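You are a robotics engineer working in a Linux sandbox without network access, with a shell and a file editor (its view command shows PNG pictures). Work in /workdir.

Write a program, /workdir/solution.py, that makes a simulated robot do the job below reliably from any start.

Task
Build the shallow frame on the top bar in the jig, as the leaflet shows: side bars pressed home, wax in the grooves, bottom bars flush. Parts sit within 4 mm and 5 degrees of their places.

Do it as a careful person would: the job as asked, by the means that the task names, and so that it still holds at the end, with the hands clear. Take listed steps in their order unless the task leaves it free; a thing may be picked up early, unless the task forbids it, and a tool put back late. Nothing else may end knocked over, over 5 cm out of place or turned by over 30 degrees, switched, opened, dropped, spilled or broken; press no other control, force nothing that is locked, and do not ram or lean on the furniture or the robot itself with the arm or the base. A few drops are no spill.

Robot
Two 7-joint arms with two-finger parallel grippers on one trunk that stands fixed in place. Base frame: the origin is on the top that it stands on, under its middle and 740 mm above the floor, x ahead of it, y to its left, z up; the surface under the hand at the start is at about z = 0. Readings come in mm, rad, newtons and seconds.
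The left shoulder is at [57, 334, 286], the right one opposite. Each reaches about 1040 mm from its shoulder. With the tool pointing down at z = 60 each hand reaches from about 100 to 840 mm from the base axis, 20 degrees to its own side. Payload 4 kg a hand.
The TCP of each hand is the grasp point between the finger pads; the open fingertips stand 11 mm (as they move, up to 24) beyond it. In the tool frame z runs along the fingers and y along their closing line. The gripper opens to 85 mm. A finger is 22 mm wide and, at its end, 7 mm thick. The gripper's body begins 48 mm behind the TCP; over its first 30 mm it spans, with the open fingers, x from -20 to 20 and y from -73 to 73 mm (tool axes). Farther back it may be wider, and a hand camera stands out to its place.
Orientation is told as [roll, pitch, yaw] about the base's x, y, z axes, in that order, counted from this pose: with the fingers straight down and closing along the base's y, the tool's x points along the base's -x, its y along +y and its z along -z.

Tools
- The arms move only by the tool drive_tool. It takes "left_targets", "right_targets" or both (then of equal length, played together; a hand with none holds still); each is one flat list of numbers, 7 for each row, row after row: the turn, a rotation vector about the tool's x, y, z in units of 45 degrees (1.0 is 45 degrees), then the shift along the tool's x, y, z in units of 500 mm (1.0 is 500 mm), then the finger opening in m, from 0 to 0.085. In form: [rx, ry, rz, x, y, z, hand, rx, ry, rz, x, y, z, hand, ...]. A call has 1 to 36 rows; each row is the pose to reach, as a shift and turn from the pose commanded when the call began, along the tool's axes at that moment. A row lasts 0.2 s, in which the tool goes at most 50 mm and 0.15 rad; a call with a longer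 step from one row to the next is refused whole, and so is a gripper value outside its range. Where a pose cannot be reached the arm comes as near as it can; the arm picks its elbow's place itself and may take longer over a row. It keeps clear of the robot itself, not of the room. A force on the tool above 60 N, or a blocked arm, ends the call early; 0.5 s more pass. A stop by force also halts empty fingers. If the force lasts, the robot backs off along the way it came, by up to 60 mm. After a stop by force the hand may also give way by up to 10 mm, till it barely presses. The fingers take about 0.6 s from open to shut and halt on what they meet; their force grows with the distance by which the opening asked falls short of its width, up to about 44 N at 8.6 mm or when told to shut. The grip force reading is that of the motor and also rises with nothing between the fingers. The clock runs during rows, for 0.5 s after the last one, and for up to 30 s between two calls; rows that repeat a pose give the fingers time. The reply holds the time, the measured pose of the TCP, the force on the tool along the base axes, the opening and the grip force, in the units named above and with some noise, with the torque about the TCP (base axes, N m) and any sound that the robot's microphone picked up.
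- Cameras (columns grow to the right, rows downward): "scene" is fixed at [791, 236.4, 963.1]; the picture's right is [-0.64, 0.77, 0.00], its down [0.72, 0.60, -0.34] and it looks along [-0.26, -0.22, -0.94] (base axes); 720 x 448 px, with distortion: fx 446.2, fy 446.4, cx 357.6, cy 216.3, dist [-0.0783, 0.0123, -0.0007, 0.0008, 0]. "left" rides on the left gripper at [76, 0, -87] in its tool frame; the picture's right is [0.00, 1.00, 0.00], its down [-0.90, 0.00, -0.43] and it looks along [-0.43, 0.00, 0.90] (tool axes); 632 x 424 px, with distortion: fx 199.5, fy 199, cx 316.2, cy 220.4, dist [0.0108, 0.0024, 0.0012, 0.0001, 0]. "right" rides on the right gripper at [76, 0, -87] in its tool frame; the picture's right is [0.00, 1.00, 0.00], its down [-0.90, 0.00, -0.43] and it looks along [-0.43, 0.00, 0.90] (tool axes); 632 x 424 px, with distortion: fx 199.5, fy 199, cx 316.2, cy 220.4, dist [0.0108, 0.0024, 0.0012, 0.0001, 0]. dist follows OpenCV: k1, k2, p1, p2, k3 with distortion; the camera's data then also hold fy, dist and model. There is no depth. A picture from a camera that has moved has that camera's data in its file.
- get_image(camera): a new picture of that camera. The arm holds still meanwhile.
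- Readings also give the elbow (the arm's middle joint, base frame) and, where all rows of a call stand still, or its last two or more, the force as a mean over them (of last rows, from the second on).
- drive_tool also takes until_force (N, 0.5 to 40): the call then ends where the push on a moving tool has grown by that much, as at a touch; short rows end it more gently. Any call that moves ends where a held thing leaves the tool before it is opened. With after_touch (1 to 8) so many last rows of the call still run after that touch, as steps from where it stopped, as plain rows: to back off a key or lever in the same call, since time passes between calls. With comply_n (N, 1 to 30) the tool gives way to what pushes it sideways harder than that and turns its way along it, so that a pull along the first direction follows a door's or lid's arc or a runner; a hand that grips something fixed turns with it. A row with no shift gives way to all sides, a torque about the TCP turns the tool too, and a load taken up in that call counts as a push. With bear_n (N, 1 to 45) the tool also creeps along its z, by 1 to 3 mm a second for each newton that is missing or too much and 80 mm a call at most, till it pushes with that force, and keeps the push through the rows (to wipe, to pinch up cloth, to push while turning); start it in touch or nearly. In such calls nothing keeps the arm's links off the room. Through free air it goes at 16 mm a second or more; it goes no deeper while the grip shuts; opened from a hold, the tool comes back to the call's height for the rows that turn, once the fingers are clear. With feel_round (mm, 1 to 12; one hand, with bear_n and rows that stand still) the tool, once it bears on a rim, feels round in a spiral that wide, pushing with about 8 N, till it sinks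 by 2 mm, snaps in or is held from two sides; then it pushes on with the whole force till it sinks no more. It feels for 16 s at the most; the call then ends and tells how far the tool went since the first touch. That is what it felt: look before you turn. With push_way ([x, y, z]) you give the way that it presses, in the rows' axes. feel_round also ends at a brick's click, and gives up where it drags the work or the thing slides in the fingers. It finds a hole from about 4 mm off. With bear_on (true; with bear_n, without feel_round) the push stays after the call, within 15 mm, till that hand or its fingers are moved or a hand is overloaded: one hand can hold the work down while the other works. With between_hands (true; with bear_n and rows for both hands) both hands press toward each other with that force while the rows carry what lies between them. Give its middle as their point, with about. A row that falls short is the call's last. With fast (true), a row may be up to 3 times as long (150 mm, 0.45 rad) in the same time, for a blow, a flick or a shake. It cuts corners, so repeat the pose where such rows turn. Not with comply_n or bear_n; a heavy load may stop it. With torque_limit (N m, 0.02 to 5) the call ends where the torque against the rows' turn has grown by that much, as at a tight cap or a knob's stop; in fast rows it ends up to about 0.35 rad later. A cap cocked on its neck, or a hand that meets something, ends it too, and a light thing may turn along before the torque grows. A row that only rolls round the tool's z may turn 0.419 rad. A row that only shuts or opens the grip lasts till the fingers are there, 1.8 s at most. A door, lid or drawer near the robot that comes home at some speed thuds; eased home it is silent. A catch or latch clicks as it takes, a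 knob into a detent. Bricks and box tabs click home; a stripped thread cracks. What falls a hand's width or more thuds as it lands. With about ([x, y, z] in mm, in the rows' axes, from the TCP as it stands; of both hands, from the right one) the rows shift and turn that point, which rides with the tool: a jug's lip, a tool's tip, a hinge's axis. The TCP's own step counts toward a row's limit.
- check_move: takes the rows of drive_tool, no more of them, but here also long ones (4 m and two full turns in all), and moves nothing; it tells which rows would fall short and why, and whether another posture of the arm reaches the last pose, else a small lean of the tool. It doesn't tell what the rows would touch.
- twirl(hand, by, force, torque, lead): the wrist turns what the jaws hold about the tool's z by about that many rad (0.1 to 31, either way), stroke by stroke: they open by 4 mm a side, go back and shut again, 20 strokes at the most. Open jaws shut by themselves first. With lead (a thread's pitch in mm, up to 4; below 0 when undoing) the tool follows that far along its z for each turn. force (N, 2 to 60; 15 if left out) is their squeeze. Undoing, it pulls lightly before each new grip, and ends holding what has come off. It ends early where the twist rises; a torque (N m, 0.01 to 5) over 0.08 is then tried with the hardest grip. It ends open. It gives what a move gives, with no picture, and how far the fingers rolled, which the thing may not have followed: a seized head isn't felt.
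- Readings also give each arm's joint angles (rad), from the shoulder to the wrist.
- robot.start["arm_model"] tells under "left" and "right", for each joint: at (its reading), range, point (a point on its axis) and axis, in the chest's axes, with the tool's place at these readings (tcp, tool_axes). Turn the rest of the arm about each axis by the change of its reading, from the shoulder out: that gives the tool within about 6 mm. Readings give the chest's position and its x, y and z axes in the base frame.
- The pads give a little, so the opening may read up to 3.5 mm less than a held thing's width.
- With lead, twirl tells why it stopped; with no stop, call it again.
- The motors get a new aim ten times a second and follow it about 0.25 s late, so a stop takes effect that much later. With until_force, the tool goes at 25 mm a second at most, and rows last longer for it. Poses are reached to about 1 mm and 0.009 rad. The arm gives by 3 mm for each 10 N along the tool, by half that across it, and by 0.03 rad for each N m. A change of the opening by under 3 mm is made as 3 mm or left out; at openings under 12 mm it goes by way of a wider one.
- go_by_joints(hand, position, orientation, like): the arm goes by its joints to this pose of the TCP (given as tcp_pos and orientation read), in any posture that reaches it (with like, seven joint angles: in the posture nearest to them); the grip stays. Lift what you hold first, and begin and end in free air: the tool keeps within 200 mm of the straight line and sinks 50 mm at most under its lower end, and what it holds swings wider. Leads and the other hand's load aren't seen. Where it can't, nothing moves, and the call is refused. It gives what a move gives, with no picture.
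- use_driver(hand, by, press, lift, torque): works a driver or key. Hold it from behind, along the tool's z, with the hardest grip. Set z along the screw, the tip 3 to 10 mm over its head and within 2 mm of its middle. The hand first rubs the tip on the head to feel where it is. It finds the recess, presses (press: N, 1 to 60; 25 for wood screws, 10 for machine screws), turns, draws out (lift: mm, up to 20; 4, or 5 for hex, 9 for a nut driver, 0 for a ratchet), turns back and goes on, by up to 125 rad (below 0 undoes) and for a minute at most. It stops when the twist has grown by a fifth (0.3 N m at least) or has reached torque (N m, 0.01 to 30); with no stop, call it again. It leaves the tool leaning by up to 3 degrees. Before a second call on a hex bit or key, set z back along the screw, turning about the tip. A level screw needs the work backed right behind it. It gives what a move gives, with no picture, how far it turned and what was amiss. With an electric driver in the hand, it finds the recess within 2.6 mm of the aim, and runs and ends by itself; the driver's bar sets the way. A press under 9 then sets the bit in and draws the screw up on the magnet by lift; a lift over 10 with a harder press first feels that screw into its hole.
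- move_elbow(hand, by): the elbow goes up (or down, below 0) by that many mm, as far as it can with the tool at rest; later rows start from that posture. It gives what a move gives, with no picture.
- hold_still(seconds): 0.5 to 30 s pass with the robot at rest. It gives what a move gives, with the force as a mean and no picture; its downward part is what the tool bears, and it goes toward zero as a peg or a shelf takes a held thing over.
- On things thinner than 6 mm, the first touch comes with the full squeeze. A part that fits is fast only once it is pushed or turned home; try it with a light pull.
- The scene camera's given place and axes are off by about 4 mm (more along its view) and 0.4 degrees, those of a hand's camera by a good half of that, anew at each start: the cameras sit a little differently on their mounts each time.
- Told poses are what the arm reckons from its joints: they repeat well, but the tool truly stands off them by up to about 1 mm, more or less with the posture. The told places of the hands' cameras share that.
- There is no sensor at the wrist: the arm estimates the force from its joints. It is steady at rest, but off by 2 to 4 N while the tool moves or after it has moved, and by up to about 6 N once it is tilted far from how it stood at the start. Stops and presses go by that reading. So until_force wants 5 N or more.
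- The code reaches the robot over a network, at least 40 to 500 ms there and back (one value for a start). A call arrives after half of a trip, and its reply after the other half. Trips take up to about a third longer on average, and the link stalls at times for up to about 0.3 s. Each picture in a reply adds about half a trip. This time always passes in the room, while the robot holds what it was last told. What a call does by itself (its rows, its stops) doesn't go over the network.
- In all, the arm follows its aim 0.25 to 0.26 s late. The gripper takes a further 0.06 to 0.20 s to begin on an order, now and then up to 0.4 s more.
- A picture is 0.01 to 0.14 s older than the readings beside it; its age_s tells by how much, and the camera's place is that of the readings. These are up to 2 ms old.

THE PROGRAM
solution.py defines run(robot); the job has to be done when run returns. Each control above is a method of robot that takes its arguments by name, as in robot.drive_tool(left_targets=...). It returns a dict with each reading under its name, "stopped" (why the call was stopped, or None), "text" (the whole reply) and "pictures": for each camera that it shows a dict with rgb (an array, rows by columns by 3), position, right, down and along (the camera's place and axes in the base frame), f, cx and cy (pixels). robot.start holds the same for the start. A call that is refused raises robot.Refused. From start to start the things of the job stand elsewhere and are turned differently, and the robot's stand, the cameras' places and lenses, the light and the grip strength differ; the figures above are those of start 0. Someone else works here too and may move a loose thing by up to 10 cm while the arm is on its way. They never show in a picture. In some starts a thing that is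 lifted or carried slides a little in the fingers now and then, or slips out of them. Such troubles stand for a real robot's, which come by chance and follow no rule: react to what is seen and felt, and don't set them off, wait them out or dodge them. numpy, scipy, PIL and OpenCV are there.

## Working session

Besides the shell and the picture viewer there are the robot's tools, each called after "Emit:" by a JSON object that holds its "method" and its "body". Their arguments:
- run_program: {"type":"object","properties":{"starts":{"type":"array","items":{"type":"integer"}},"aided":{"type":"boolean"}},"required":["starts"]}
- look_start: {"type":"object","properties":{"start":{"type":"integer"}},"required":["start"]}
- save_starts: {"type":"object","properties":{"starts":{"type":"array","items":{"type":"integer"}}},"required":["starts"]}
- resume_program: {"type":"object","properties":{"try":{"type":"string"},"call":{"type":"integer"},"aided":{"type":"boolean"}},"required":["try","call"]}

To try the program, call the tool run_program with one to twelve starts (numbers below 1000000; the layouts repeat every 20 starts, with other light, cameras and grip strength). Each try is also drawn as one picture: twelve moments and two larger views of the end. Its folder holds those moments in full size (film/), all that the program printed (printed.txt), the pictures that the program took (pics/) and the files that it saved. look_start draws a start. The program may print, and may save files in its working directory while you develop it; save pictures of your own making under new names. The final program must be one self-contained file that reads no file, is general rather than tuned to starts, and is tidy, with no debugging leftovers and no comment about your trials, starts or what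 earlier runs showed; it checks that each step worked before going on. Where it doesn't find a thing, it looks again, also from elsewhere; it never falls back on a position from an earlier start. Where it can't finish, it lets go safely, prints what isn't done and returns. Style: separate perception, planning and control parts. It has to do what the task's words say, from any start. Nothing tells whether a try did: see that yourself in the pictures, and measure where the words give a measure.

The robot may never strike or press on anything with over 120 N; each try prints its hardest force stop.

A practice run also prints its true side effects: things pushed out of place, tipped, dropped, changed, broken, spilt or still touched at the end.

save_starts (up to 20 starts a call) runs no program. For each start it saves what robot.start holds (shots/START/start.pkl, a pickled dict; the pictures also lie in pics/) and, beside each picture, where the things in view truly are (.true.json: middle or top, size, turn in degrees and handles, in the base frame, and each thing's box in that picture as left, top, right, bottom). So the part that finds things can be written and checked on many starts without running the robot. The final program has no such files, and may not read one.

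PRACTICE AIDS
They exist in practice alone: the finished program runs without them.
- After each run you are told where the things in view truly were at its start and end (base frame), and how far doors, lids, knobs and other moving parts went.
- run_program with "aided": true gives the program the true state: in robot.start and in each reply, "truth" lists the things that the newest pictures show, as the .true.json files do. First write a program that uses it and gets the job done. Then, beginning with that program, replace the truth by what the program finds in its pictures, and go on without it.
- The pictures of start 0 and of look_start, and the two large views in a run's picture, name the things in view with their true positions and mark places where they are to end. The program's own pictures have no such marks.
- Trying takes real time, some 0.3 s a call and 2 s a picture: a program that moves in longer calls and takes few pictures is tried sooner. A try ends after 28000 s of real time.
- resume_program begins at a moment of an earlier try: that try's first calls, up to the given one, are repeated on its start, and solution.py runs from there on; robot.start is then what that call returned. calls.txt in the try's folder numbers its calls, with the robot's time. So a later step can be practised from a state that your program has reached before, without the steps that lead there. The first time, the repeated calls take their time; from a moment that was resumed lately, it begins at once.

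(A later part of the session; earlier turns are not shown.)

```bash
cd /workdir && echo == 206 && cut -c1-150 runs/037_start206/calls.txt | sed -n '95,190p'; echo == 203 && cut -c1-150 runs/037_start203/calls.txt | sed -n '125,235p'
```

```text
== 206
95 127.6 s get_image
96 130.2 s drive_tool
97 130.3 s get_image
98 132.3 s drive_tool
99 132.4 s get_image
100 136.0 s drive_tool
101 136.1 s get_image
102 137.3 s drive_tool
103 139.9 s drive_tool
104 141.3 s drive_tool
105 142.4 s drive_tool
106 143.7 s drive_tool
107 144.9 s drive_tool
108 147.1 s drive_tool
109 148.3 s drive_tool
110 152.0 s drive_tool
111 153.0 s drive_tool
112 153.8 s drive_tool
113 153.9 s get_image
114 157.2 s drive_tool
115 157.3 s get_image
116 159.0 s drive_tool
117 159.1 s get_image
118 160.6 s drive_tool
119 160.7 s get_image
120 161.9 s drive_tool
121 162.0 s get_image
122 162.2 s get_image
123 165.8 s drive_tool
124 165.8 s get_image
125 167.8 s drive_tool
126 167.9 s get_image
127 171.7 s drive_tool
128 171.8 s get_image
129 172.8 s drive_tool
130 175.4 s drive_tool
131 176.8 s drive_tool
132 177.8 s drive_tool
133 180.0 s drive_tool
134 181.3 s drive_tool
135 181.4 s get_image
136 181.6 s get_image
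137 183.8 s drive_tool
138 184.8 s drive_tool
139 186.4 s drive_tool
140 187.6 s drive_tool
141 188.3 s drive_tool
142 190.3 s drive_tool
143 190.4 s get_image
144 190.5 s get_image
145 194.0 s drive_tool
146 195.4 s drive_tool
147 196.6 s drive_tool
148 197.8 s drive_tool
149 198.8 s drive_tool
150 200.4 s drive_tool
151 200.5 s get_image
152 200.6 s get_image
153 203.6 s drive_tool
154 203.7 s get_image
155 205.7 s drive_tool
156 205.8 s get_image
157 208.7 s drive_tool
158 210.3 s drive_tool
159 212.4 s drive_tool
160 214.6 s drive_tool
161 215.7 s drive_tool
162 217.7 s drive_tool
163 219.1 s drive_tool
164 219.2 s get_image
165 220.5 s drive_tool
166 220.6 s get_image
167 223.0 s drive_tool
168 223.1 s get_image
169 224.2 s drive_tool
170 226.8 s drive_tool
171 228.0 s drive_tool
172 229.0 s drive_tool
173 231.1 s drive_tool
174 232.7 s drive_tool
175 232.8 s get_image
176 232.9 s get_image
177 234.4 s drive_tool
178 235.8 s drive_tool
179 237.0 s drive_tool
180 237.8 s drive_tool
181 239.2 s drive_tool
182 239.3 s get_image
183 239.4 s get_image
184 241.0 s drive_tool
185 241.1 s get_image
186 241.2 s get_image
== 203
125 195.0 s drive_tool
126 195.3 s get_image
127 198.6 s drive_tool
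128 200.3 s drive_tool
129 202.5 s drive_tool
130 204.9 s drive_tool
131 206.3 s drive_tool
132 208.3 s drive_tool
133 209.7 s drive_tool
134 210.1 s get_image
135 211.9 s drive_tool
136 212.2 s get_image
137 215.0 s drive_tool
138 215.2 s get_image
139 216.6 s drive_tool
140 219.4 s drive_tool
141 220.8 s drive_tool
142 222.0 s drive_tool
143 223.8 s drive_tool
144 225.0 s drive_tool
145 225.3 s get_image
146 225.7 s get_image
147 227.5 s drive_tool
148 229.1 s drive_tool
149 230.9 s drive_tool
150 231.9 s drive_tool
151 233.5 s drive_tool
152 233.8 s get_image
153 234.2 s get_image
154 236.6 s drive_tool
155 240.1 s drive_tool
156 241.3 s drive_tool
157 242.4 s drive_tool
158 242.7 s get_image
159 246.1 s drive_tool
160 246.4 s get_image
161 248.4 s drive_tool
162 248.7 s get_image
163 250.5 s drive_tool
164 250.8 s get_image
165 252.4 s drive_tool
166 252.7 s get_image
167 253.2 s get_image
168 258.6 s drive_tool
169 261.2 s drive_tool
170 261.8 s check_move
171 264.4 s drive_tool
172 266.4 s drive_tool
173 267.4 s drive_tool
174 267.7 s get_image
175 270.0 s drive_tool
176 272.8 s drive_tool
177 274.2 s drive_tool
178 275.6 s drive_tool
179 276.7 s drive_tool
180 278.8 s drive_tool
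181 280.2 s drive_tool
182 281.2 s drive_tool
183 281.7 s get_image
184 282.2 s get_image
185 284.7 s drive_tool
186 287.1 s drive_tool
187 289.0 s drive_tool
188 290.0 s drive_tool
189 292.2 s drive_tool
190 292.5 s get_image
191 293.0 s get_image
192 295.3 s drive_tool
193 299.3 s drive_tool
194 301.3 s drive_tool
195 302.4 s drive_tool
196 302.7 s get_image
197 306.2 s drive_tool
198 306.5 s get_image
199 309.3 s drive_tool
200 309.7 s get_image
201 311.5 s drive_tool
202 311.8 s get_image
203 313.4 s drive_tool
204 313.7 s get_image
205 314.2 s get_image
206 319.7 s drive_tool
207 322.2 s drive_tool
208 322.9 s check_move
209 326.3 s drive_tool
210 328.2 s drive_tool
211 329.3 s drive_tool
212 329.6 s get_image
213 332.1 s drive_tool
214 334.9 s drive_tool
215 336.4 s drive_tool
216 337.9 s drive_tool
217 339.0 s drive_tool
218 341.0 s drive_tool
219 343.2 s drive_tool
220 344.2 s drive_tool
221 344.5 s get_image
222 345.1 s get_image
223 346.9 s drive_tool
224 348.9 s drive_tool
225 350.5 s drive_tool
226 351.9 s drive_tool
227 353.0 s drive_tool
228 354.4 s drive_tool
229 354.7 s get_image
230 355.2 s get_image
231 357.1 s drive_tool
232 357.4 s get_image
233 357.9 s get_image
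```

```bash
cd /workdir && cat > /tmp/sheet.py <<'E'
import sys
from PIL import Image, ImageDraw
d, out, names = sys.argv[1], sys.argv[2], sys.argv[3:]
W,H=632,424
n=len(names); c=3; r=(n+c-1)//c
S=Image.new('RGB',(c*W,r*H))
for i,k in enumerate(names):
    im=Image.open(f'{d}/pics/{k}.png').convert('RGB').resize((W,H))
    ImageDraw.Draw(im).text((5,5),k,fill=(255,0,0))
    S.paste(im,((i%c)*W,(i//c)*H))
S.save(out)
E
python3 /tmp/sheet.py runs/037_start206 /tmp/s206.png 116_left 119_left 121_left 135_left 138_left 140_left 142_left 144_left 145_right 148_left 150_left 152_left
python3 /tmp/sheet.py runs/037_start203 /tmp/s203.png 173_left 174_right 180_left 181_right 187_left 194_left 215_left 216_right 222_left 223_right 229_left 236_left
grep -n "^def \|^class \|    def " solution.py | sed -n '60,160p'
```

```text
615:    def votes(self, points):
622:    def dismiss(self, points):
629:def rough_pose(sightings, size, space):
663:class Part:
666:    def __init__(self, name, blocks, pose=NOWHERE):
676:    def estimate(self, sigma=(0,) * 6):
679:    def alike(self):
683:    def match(self, place):
688:class Scene:
691:    def __init__(self, kit):
697:    def lay_out(self, kit):
704:    def find(cls, view):
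715:    def survey(self, views, side_view):
735:    def built(self, without=None):
740:    def scenery(self, without=None, frame=True):
745:    def obstacles(self, without):
750:    def locate_frame(self, views):
758:    def locate(self, views, part, guesses, sigma, pivot=(0, 0, 0), screens=(), sure=SURE):
767:    def locate_held(self, views, part, tool):
774:    def locate_anywhere(self, views, part):
787:    def locate_about(self, views, part, box, play):
797:    def find_bottom_bars(self, views):
812:    def locate_lying(self, views, bar, supports, shifts=(0,)):
818:    def error(self, part, place, points):
822:    def join(self, part, place):
827:    def misplaced(self, views):
843:def hand(point, yaw=0, tilt=0, lean=0):
868:class Grip:
875:    def __init__(self, pose, opening, width, lean=0, skew=0, cost=0, direct=True):
891:def side_bar_tool(flat, yaw, tilt, along, depth):
898:def side_bar_grips(end):
914:def wax_grips():
919:def bottom_bar_grips():
924:def ranked_grips(part, grips, obstacles):
939:def heading(pose):
945:def turning_route(kit, start, goal):
951:def approach_route(grasp):
957:def lifted(tool, part, in_hand):
962:def laying_poses(kit, part, in_hand, obstacles):
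987:def shown_side_bar(end, in_hand):
993:def side_bar_route(source):
999:def rake_poses(bar):
1011:def fingertips_at(point, end):
1024:class Failure(Exception):
1028:class Arm:
1031:    def __init__(self, robot, side):
1036:    def _read(self, reply):
1043:    def _targets(self, poses):
1050:    def can_reach(self, poses):
1053:    def _drive(self, poses, **options):
1069:    def _rows(self, waypoints, step):
1078:    def go(self, *waypoints, step=ROW_SHIFT):
1086:    def feel(self, goal, force=6, step=4):
1090:    def press(self, limit):
1105:    def set_gap(self, gap):
1109:    def rise(self, height):
1114:    def take_posture(self, pose, joints):
1125:    def raise_elbow(self, by):
1129:class Cameras:
1134:    def __init__(self, robot, arms):
1138:    def fix_mounts(self):
1141:    def look(self, name="left"):
1146:    def look_both(self):
1154:class Handler:
1157:    def __init__(self, robot):
1163:    def prepare(self):
1179:    def flip_wrist(self):
1186:    def survey(self, views):
1195:    def look_from(self, station):
1199:    def look_at_frame(self):
1205:    def look_around(self):
1213:    def travel(self, goal):
1218:    def can_travel(self, goal, *further):
1223:    def take(self, part, grip):
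1236:    def take_standing(self, part, upright, grip):
1250:    def fetch(self, part, grips, views):
1273:    def choose_grip(self, part, grips):
1286:    def tool_for(self, place):
1290:    def tool_at(self, point):
1294:    def held_height(self):
1298:    def carry(self, *places, step=ROW_SHIFT):
1303:    def measure_held(self, hover):
1314:    def line_up(self, place):
1324:    def let_go(self, opening, clearance):
1330:    def put_down(self):
1349:    def withdraw(self):
1363:class Step:
1368:    def __init__(self, handler, part, place, hover, grips):
1372:    def run(self):
1387:    def recover(self):
1392:    def retrieve(self, views):
1405:class SideBarStep(Step):
1409:    def __init__(self, handler, end):
1413:    def pick(self):
1418:    def entered(self):
1422:    def insert(self):
1432:    def enter_neck(self, nudge):
1449:    def finish(self):
1462:    def look_at_neck(self):
1466:    def seated(self):
1472:    def press_prongs(self):
```

View /tmp/s206.png

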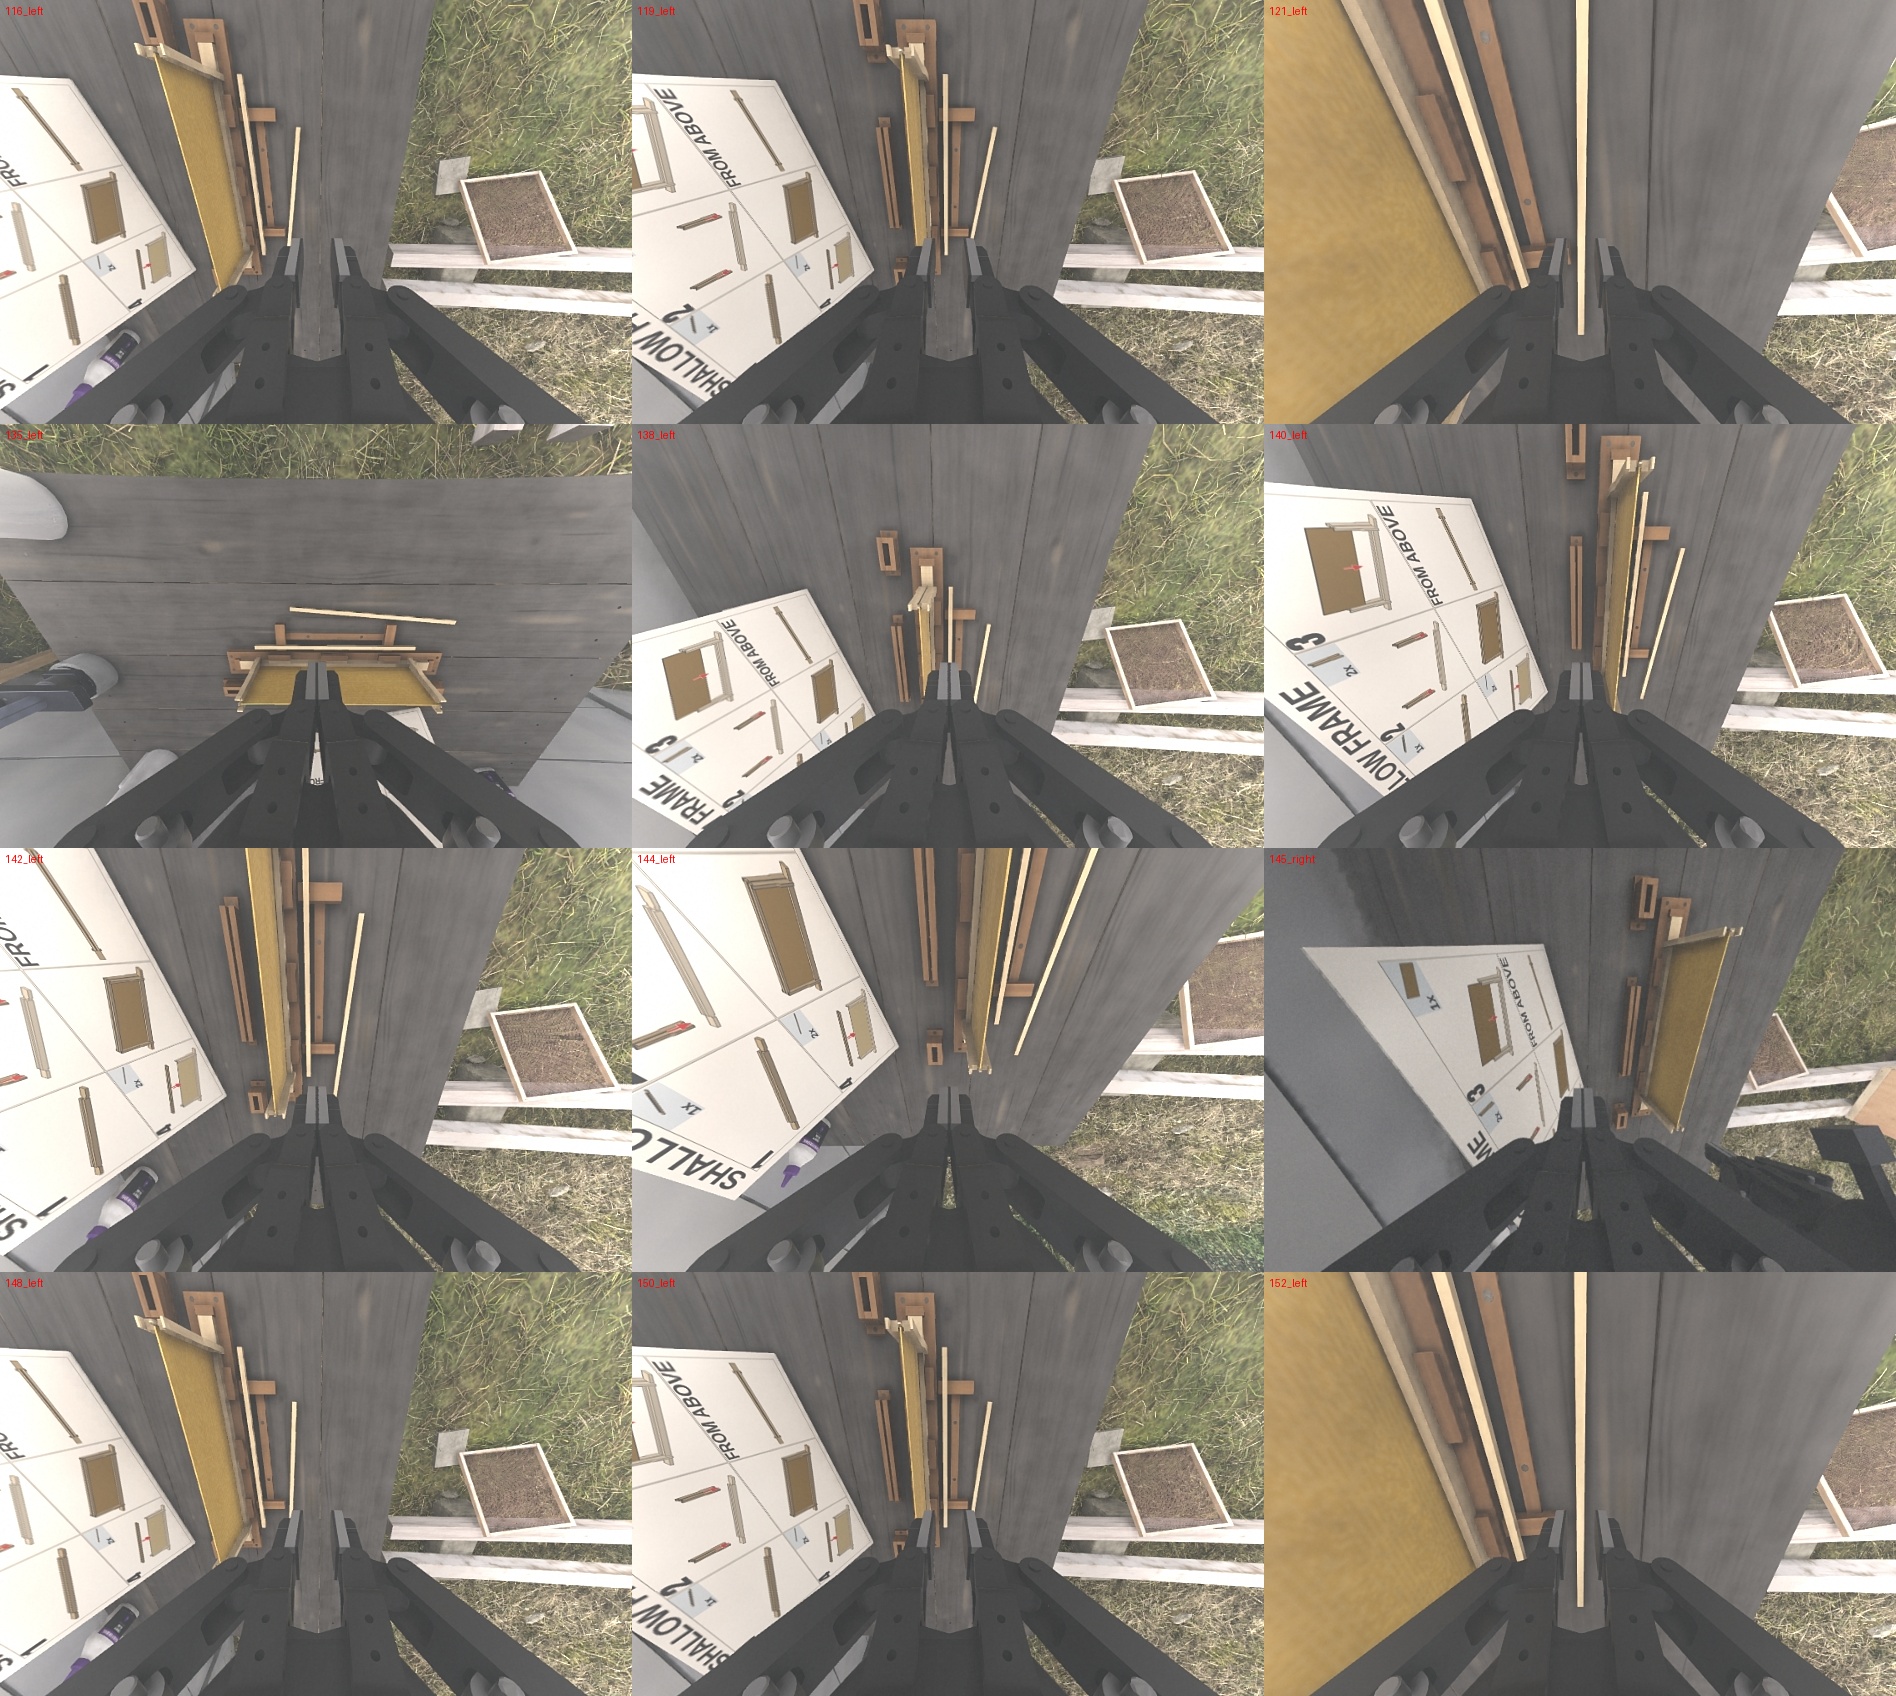

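View /tmp/s203.png

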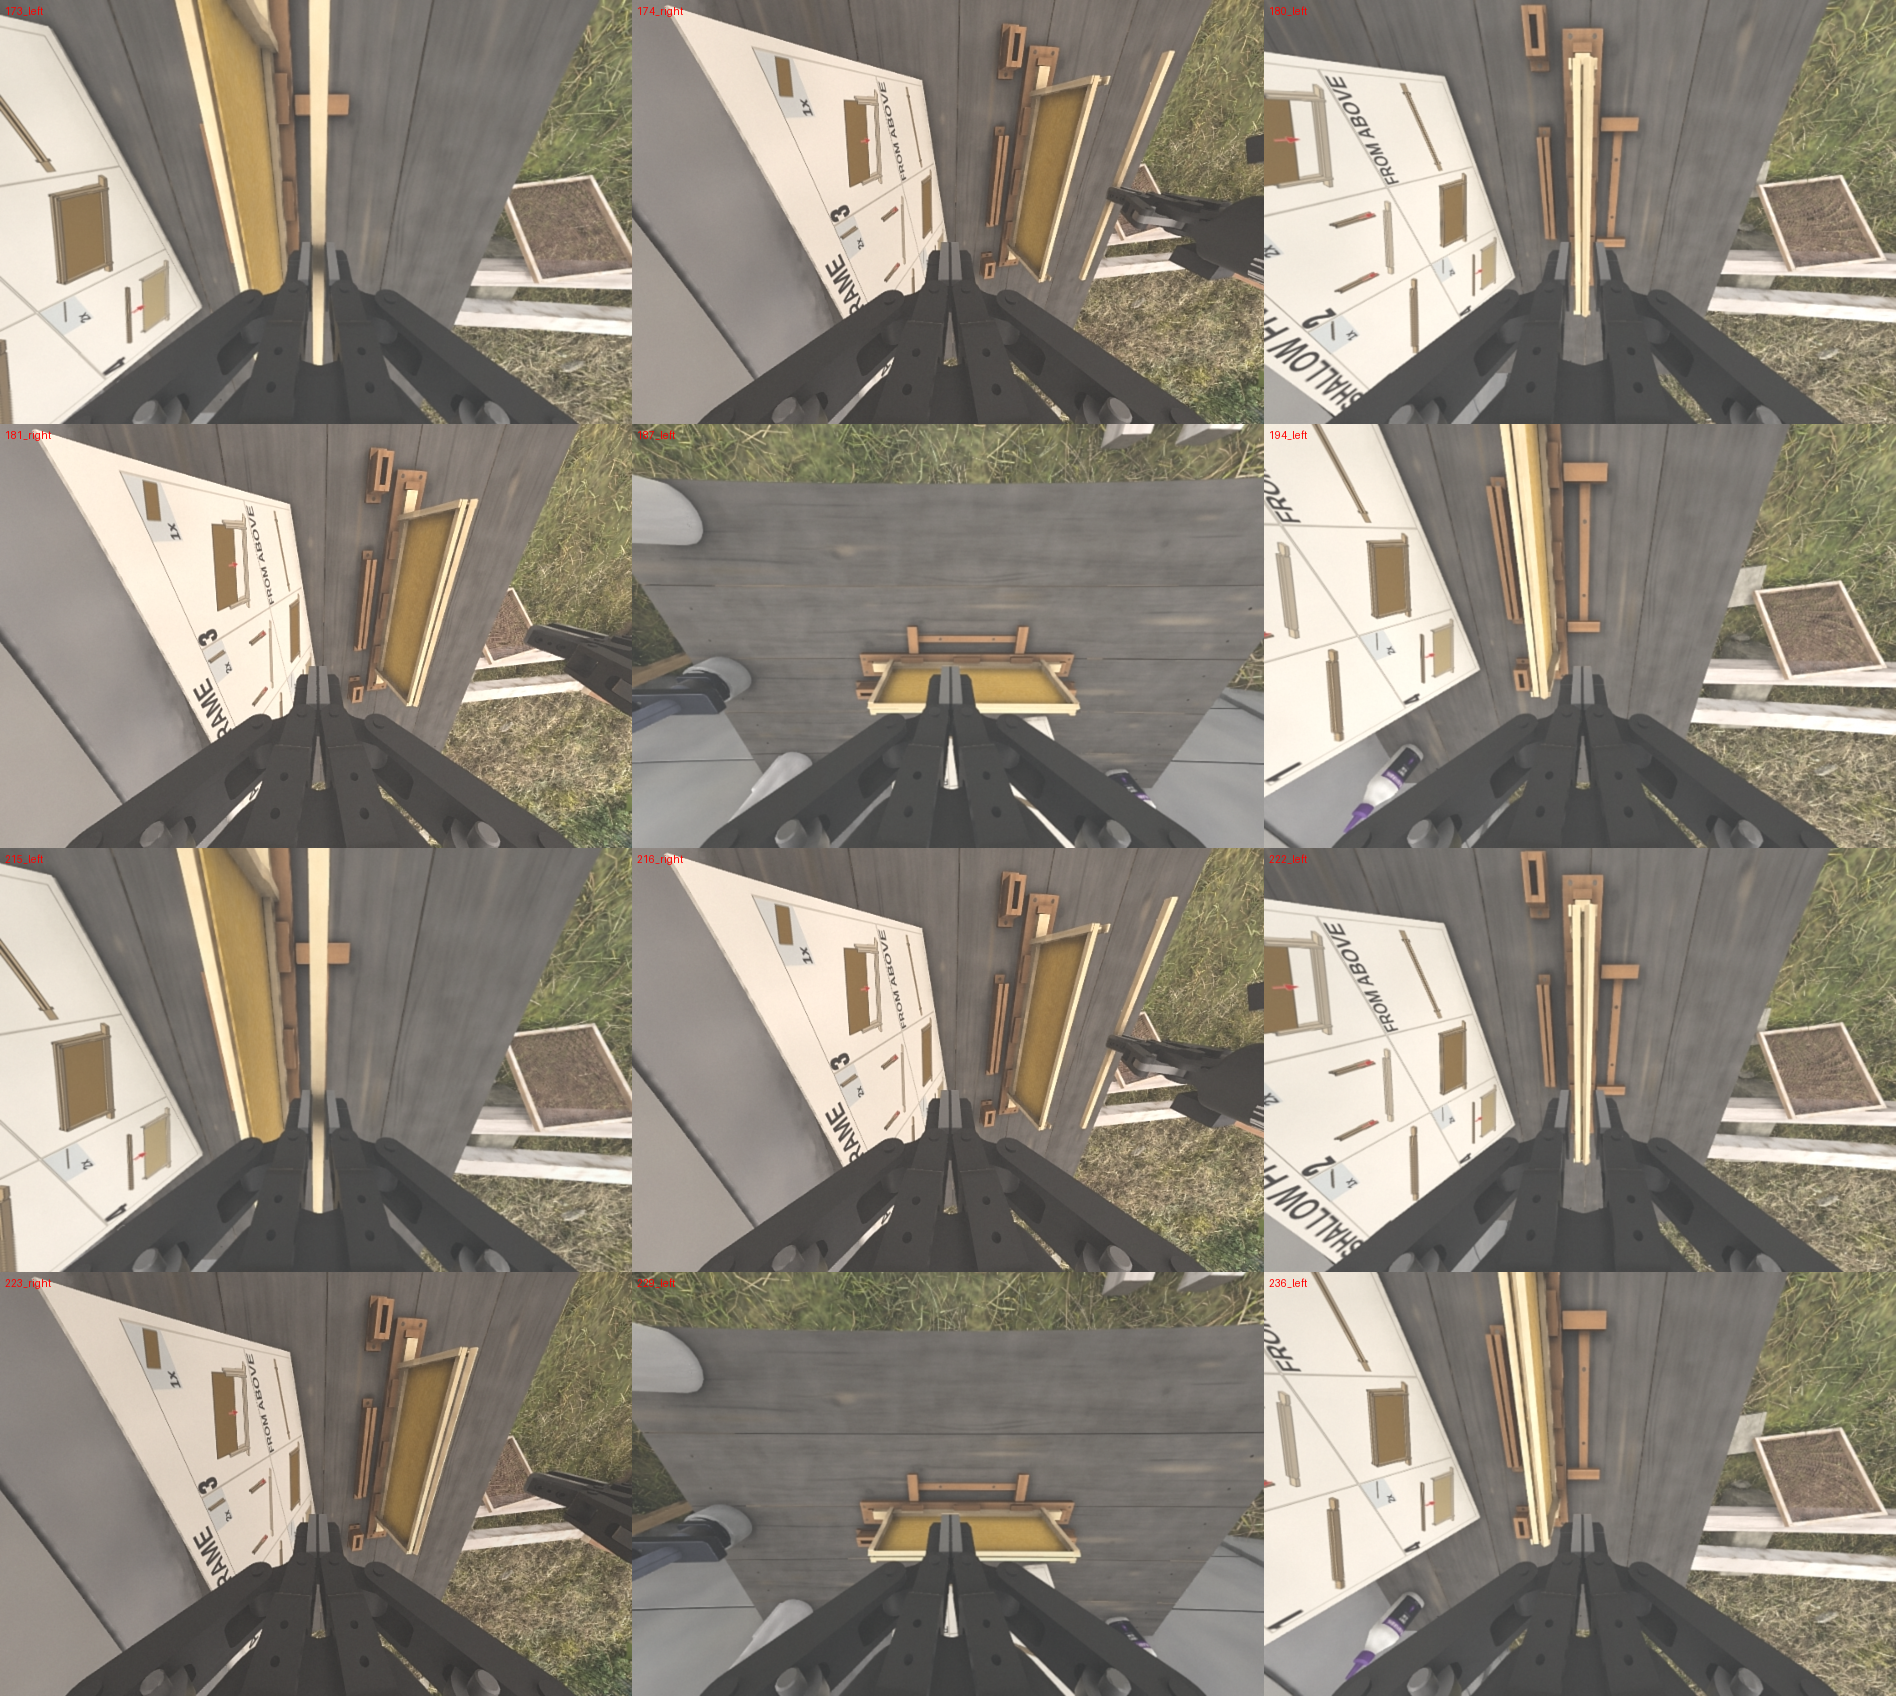

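```bash
cd /workdir && python3 /tmp/sheet.py runs/037_start206 /tmp/s206b.png 000_scene 007_left 012_left 056_left 086_left 105_left 160_left 215_left 216_right && sed -n '1363,1404p' solution.py && grep -n "class BottomBarStep" solution.py && sed -n "$(grep -n 'class BottomBarStep' solution.py | cut -d: -f1),\$p" solution.py
```

```text
class Step:
    """Fits one part: picks it, inserts it and sees it home. A part that goes astray is sought and tried anew."""

    ATTEMPTS = 7

    def __init__(self, handler, part, place, hover, grips):
        self.handler, self.arm, self.cameras, self.scene = handler, handler.arm, handler.cameras, handler.scene
        self.part, self.place, self.hover, self.grips = part, place, hover, grips

    def run(self):
        begin = self.pick
        for attempts_left in reversed(range(self.ATTEMPTS)):
            try:
                begin()
                if self.handler.held:
                    self.insert()
                self.finish()
                self.scene.join(self.part, self.place)
                return
            except Failure:
                if not attempts_left:
                    raise
                begin = self.recover

    def recover(self):
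        self.handler.withdraw()
        self.part.pose = NOWHERE
        self.retrieve(self.handler.look_around())

    def retrieve(self, views):
        """Finds the part and brings it back, unless it has fallen into its place."""
        if not self.scene.locate_anywhere(views, self.part):
            raise Failure("the %s was not found" % self.part.name)
        if self.part.blocks is not BAR_BLOCKS:
            self.scene.find_bottom_bars(views[:2])
        self.part.match(self.scene.frame)
        if not self.entered():
            if not self.handler.fetch(self.part, self.grips, views):
                raise Failure("the %s has to be laid down for a better grip" % self.part.name)
            self.handler.travel(self.handler.tool_for(self.scene.kit @ self.hover.moved(34 * Z)))


1557:class BottomBarStep(Step):
class BottomBarStep(Step):
    ENDS = np.array([(-NECK_X, 0, 0), (NECK_X, 0, 0)])

    def __init__(self, handler):
        self.slots = [slot for slot in SLOTS if slot not in handler.scene.fitted.values()]
        super().__init__(handler, None, self.slots[0], BAR_HOVER, bottom_bar_grips())

    def at_hand(self):
        """The bottom bars that lie on the open side of the frame, the outermost first."""
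        bars = [(self.scene.kit.inv(part.pose.p)[1], part) for part in self.scene.loose if part.blocks is BAR_BLOCKS]
        return [bar for y, bar in sorted(bars, key=lambda entry: -entry[0]) if y > 0]

    def search(self):
        views = []
        for station in BAR_SEARCH:
            views.append(self.handler.look_from(station))
            if len(views) > 1:
                self.scene.find_bottom_bars(views[-2:])
                if self.at_hand():
                    return self.at_hand()[0], views[-2:]
        raise Failure("no bottom bar was found")

    def pick(self):
        self.arm.gap = BAR_GRIP.opening
        for _ in range(4):
            bar, views = self.search()
            if self.scene.kit.inv(bar.pose.p)[1] > CLEAR_OF_FRAME:
                break
            self.rake_out(bar)
        else:
            raise Failure("the bottom bar does not come away from the frame")
        self.part, grasp = bar, bar.pose @ BAR_GRIP.pose
        self.arm.go(grasp.moved(150 * Z), grasp.moved(70 * Z))
        close = [self.cameras.look()]
        if not (self.scene.locate_lying(close + views, bar, self.scene.scenery(without=bar))
                and self.scene.locate(close, bar, [bar.pose], (0, 1, 0, 0, 0, 0.2))
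                and self.handler.take(bar, BAR_GRIP)):
            raise Failure("the bottom bar could not be taken")
        self.handler.carry(bar.pose.moved(25 * Z), step=15)
        self.handler.carry(Pose((*bar.pose.p[:2], self.hover.p[2]), self.scene.kit.R))

    def rake_out(self, bar):
        """Draws a bar away from the frame, where upright fingers have no room."""
        straddle, drawn = (self.scene.kit @ pose for pose in rake_poses(self.scene.kit.inv @ bar.pose))
        self.arm.go(straddle.ahead(-200), straddle.ahead(-20))
        if self.arm.feel(straddle):
            self.arm.go(self.arm.aim.ahead(-1))
        self.arm.set_gap(13)
        self.arm.feel(drawn.moved((self.arm.aim.p[2] - drawn.p[2]) * Z), force=10, step=5)
        self.arm.set_gap(BAR_GRIP.opening)
        self.arm.go(self.arm.aim.ahead(-30), self.arm.aim.ahead(-30).moved(180 * Z))

    def recover(self):
        """Begins anew if enough bars lie at hand; else goes after the one that is missing."""
        self.handler.withdraw()
        views = self.handler.look_around()
        bars = self.at_hand()
        if len(bars) >= len(self.slots):
            self.pick()
        else:
            self.part = Part("bottom bar", BAR_BLOCKS)
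            self.scene.loose = bars + [self.part]
            self.retrieve(views)

    def entered(self):
        square = self.part.pose.near(Pose(self.part.pose.p, self.scene.frame.R), 1, 15)
        for slot in self.slots:
            if square and (abs(self.scene.error(self.part, slot, self.ENDS)) < (4, 5, 11)).all():
                self.place = slot
                return True
        return False

    def insert(self):
        handler = self.handler
        handler.measure_held(self.hover)
        slot = self.scene.frame @ self.place
        handler.line_up(slot @ Pose(22 * Z))
        below = WAX_HOME + WAX_HEIGHT if len(self.slots) > 1 else FRAME_TOP
        lowest = handler.tool_at(slot.p)
        room = self.scene.frame.inv(lowest.ahead(FINGERTIP).p)[2] - below - 1.2
        self.arm.feel(lowest.moved(-min(room, 0) * Z), force=5)
        handler.let_go(14, 30)

    def finish(self):
        """Checks that the bar lies flush in its slots; an end that stands proud is centred till it drops in."""
        nudge = 0
        for _ in range(6):
            views = self.handler.look_at_frame()
            slot = self.scene.frame @ self.place
            guesses = [slot @ Pose((0, aside, (near + far) / 2), turn(Y, np.degrees((near - far) / (2 * NECK_X))))
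                       for near in (0, 8) for far in (0, 8) for aside in (0, -2, 2)]
            if not self.scene.locate(views, self.part, guesses + [self.part.pose], (3, 1.5, 1.5, 2, 0.5, 0.5)):
                raise Failure("the bottom bar is not in its slots")
            ends = self.scene.error(self.part, self.place, self.ENDS)
            if abs(ends[:, 1:]).max() < 2.5:
                return
            proud = ends[:, 2].argmax()
            nudge = np.clip(nudge - 0.4 * ends[proud, 1], -1.5, 1.5)
            self.centre_end(slot, (NEAR, FAR)[proud], nudge)
        raise Failure("the bottom bar does not lie flush")

    def centre_end(self, slot, end, nudge):
        pinch = slot @ fingertips_at((140 * end, nudge, BAR_WIDTH / 2 + 1.2), end)
        self.arm.gap = 24
        self.arm.go(pinch.moved(60 * Z), pinch.moved(15 * Z))
        if self.arm.feel(pinch, force=5):
            self.arm.go(self.arm.aim.moved(1.5 * Z))
        self.arm.set_gap(0)
        self.arm.set_gap(14)
        self.arm.go(pinch.moved(60 * Z))


def inspect(handler):
    """Looks the finished frame over."""
    misplaced = handler.scene.misplaced(handler.look_at_frame())
    if misplaced:
        raise Failure("out of place: " + ", ".join(part.name for part in misplaced))


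def run(robot):
    handler = Handler(robot)
    steps = [("finding the parts", handler.prepare),
             ("the far side bar", lambda: SideBarStep(handler, FAR).run()),
             ("the near side bar", lambda: SideBarStep(handler, NEAR).run()),
             ("the wax", lambda: WaxStep(handler).run()),
             ("the first bottom bar", lambda: BottomBarStep(handler).run()),
             ("the second bottom bar", lambda: BottomBarStep(handler).run()),
             ("the last check", lambda: inspect(handler))]
    try:
        while steps:
            steps[0][1]()
            del steps[0]
        print("The frame is built.")
    except (Failure, robot.Refused) as trouble:
        print("Not done: %s (%s)." % (", ".join(name for name, _ in steps), trouble))
    try:
        handler.withdraw()
    except (Failure, robot.Refused) as trouble:
        print("The hand could not withdraw: %s." % trouble)
```

View /tmp/s206b.png

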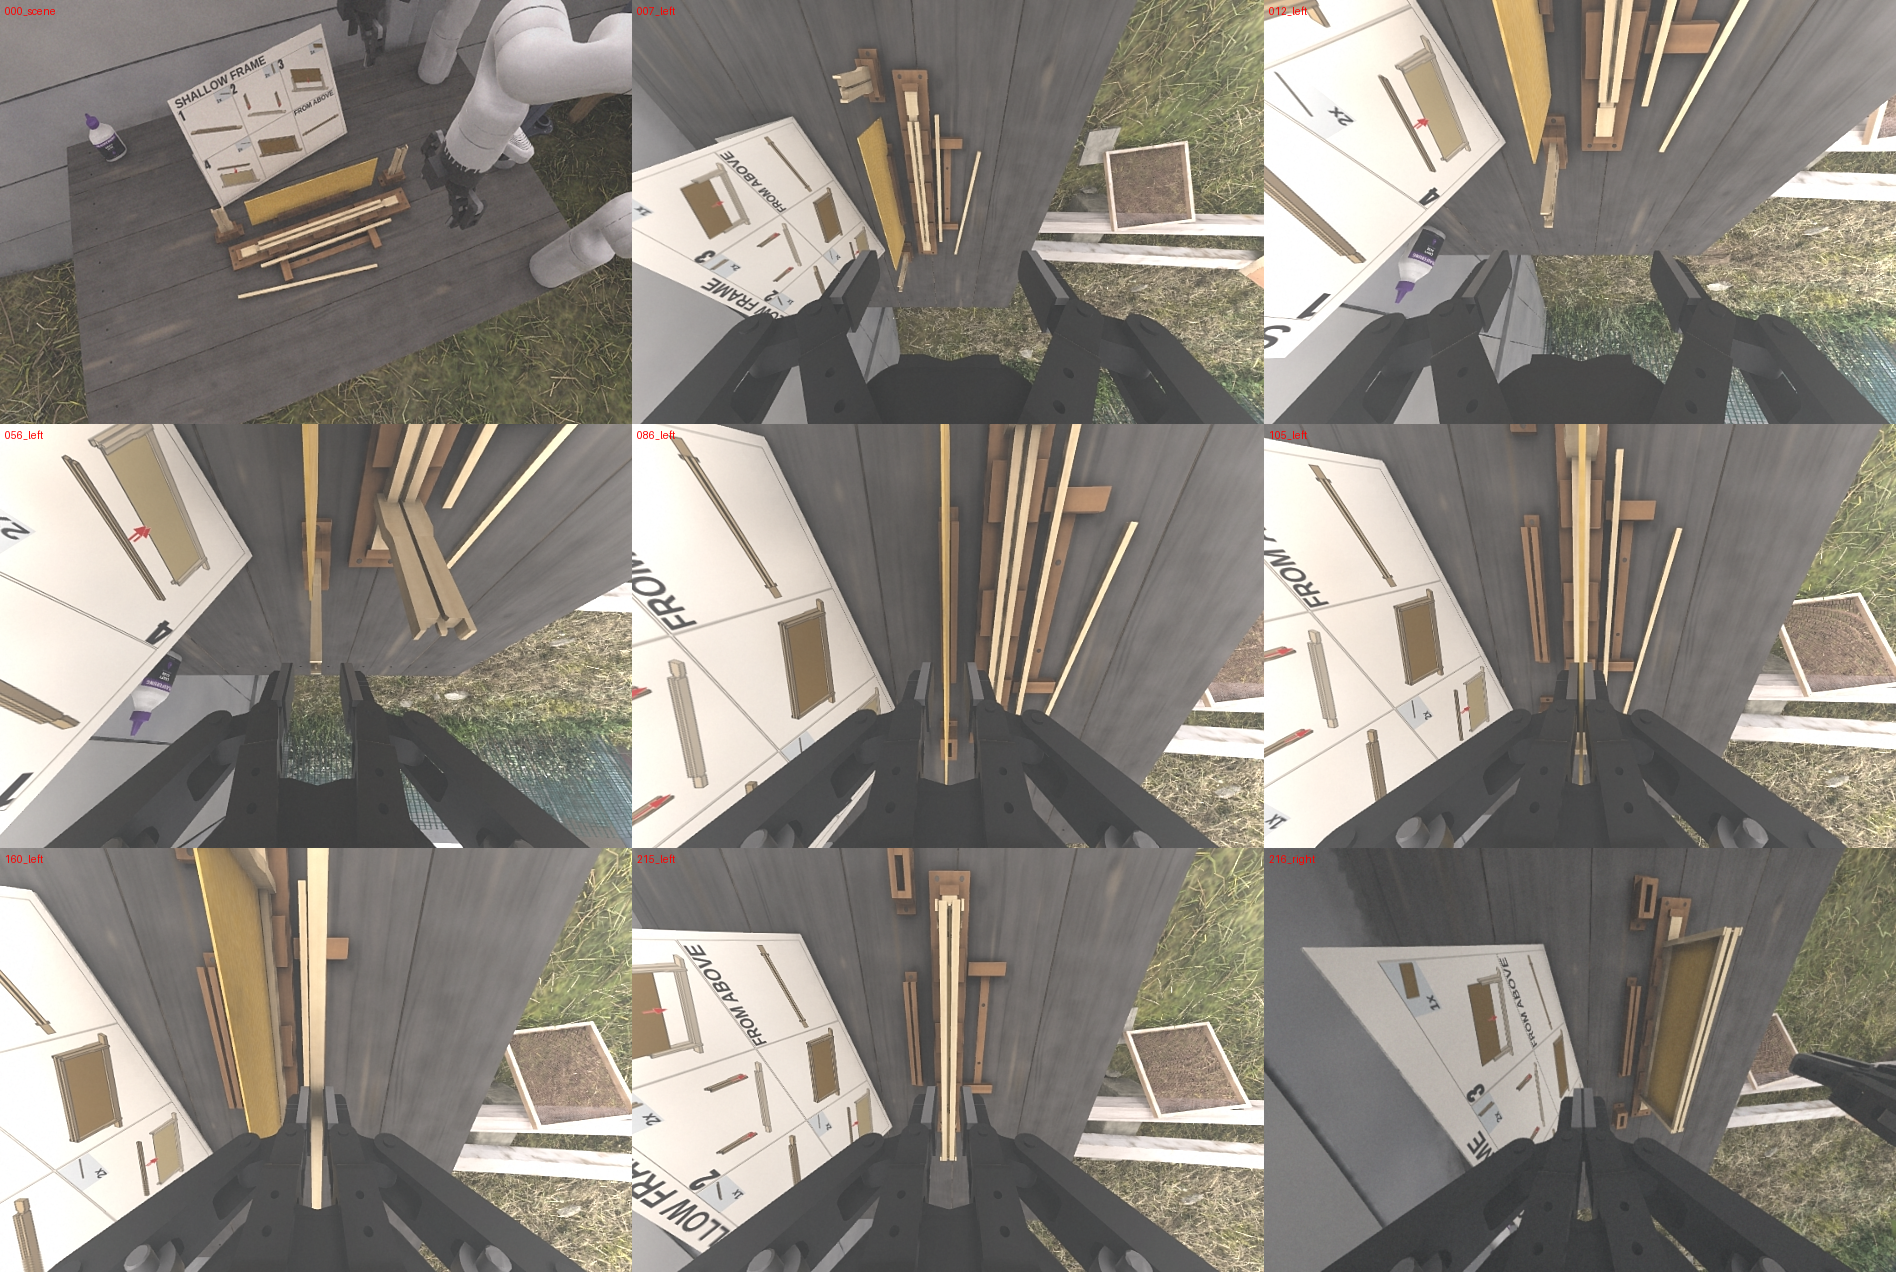

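```bash
cd /workdir && cat > /tmp/z.py <<'E'
from PIL import Image, ImageDraw
d='runs/037_start203/pics/'
sets=[('180_left','181_right','187_left'),('222_left','223_right','229_left'),('265_left','266_right','269_right')]
S=Image.new('RGB',(1800,1350))
for r,(a,b,c) in enumerate(sets):
    A=Image.open(d+a+'.png').convert('RGB'); B=Image.open(d+b+'.png').convert('RGB')
    tiles=[A.crop((295,40,345,90)),A.crop((295,275,345,325)),B.crop((435,60,485,110)),B.crop((385,245,435,295))]
    for i,t in enumerate(tiles):
        t=t.resize((450,450),Image.BICUBIC); ImageDraw.Draw(t).text((5,5),(a if i<2 else b),fill=(255,0,0)); S.paste(t,(i*450,r*450))
S.save('/tmp/z203.png')
E
python3 /tmp/z.py
```

```text
(no output)
```

View /tmp/z203.png

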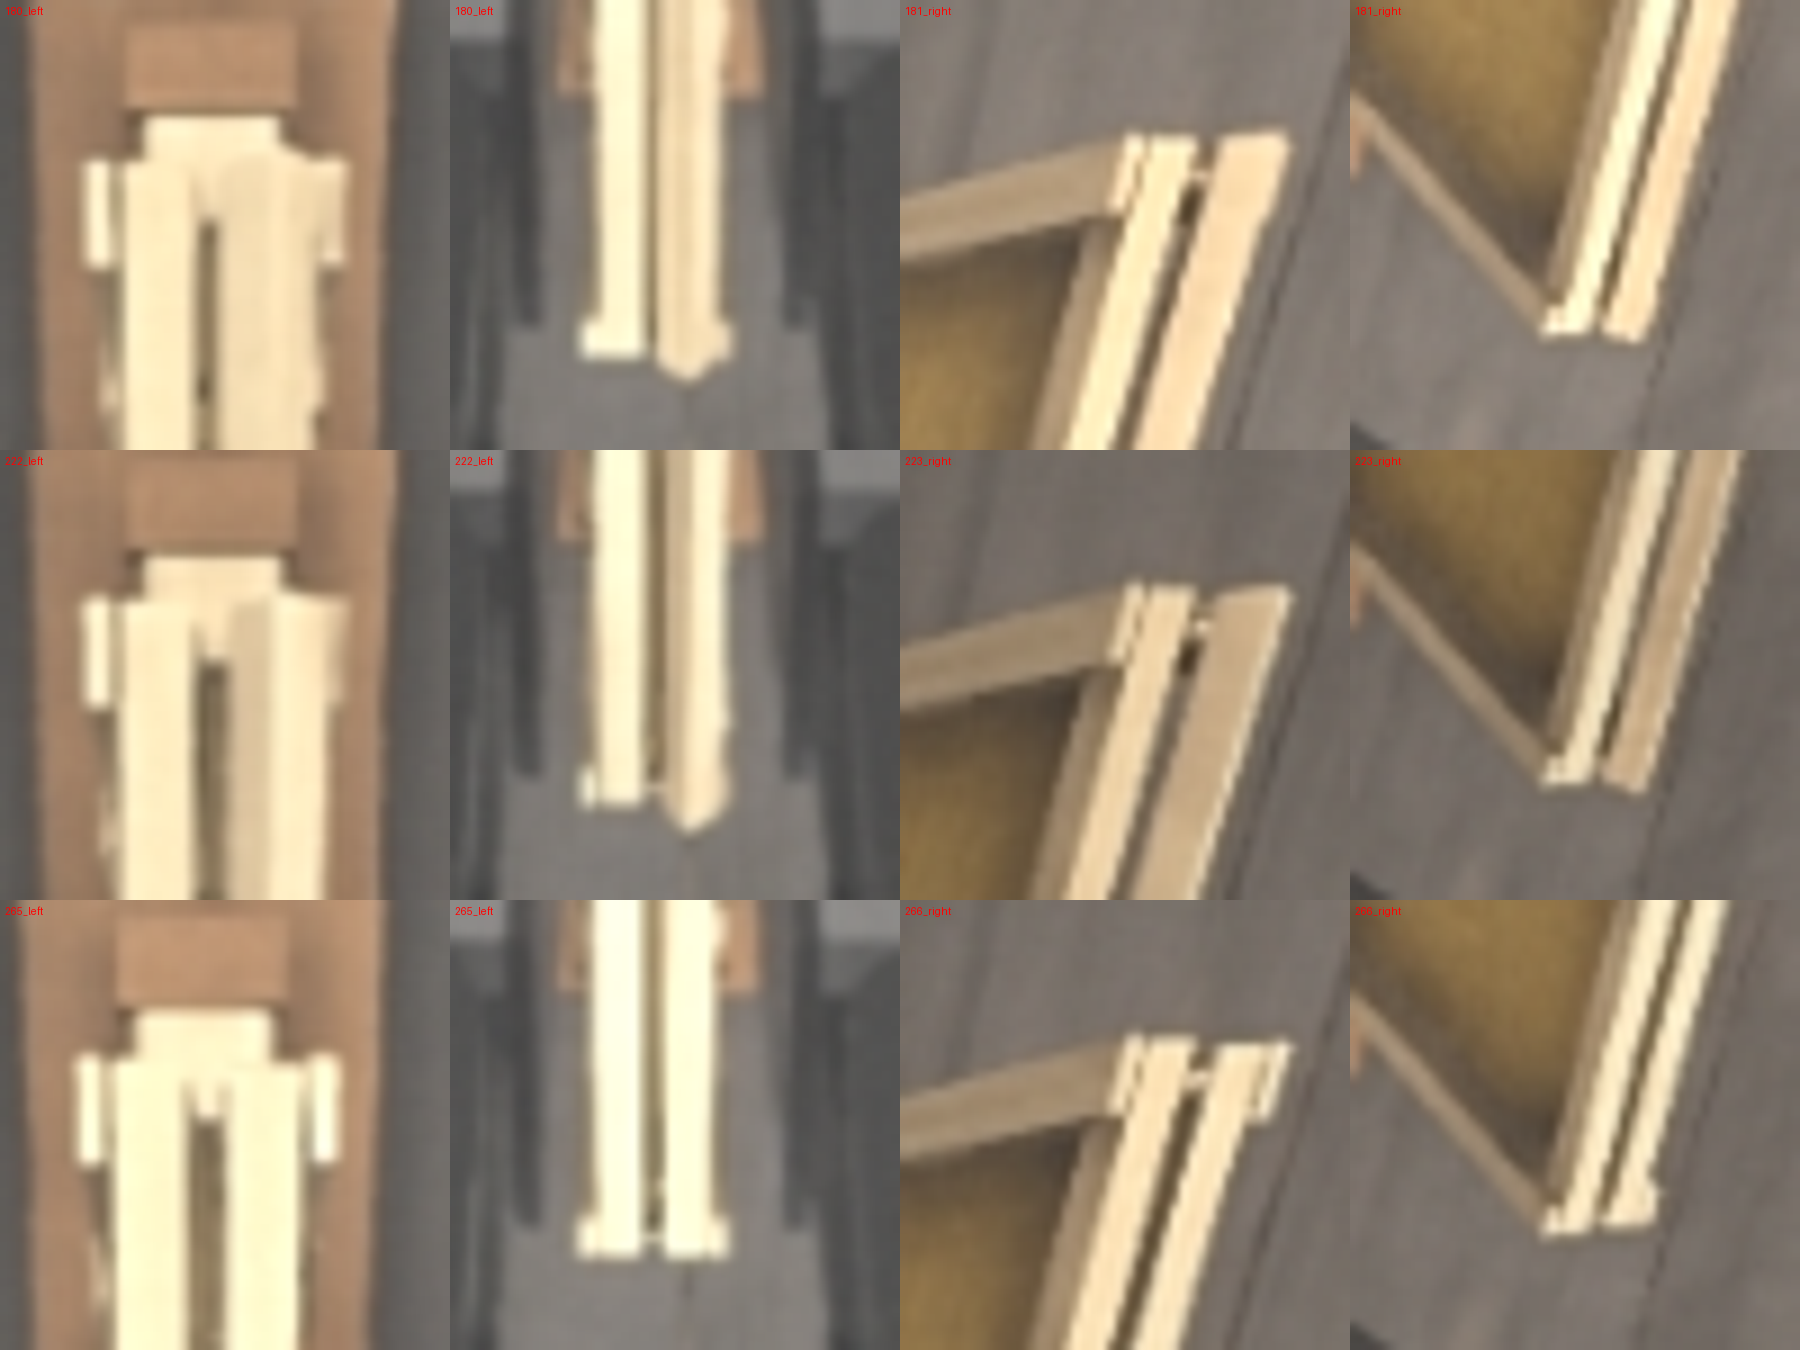

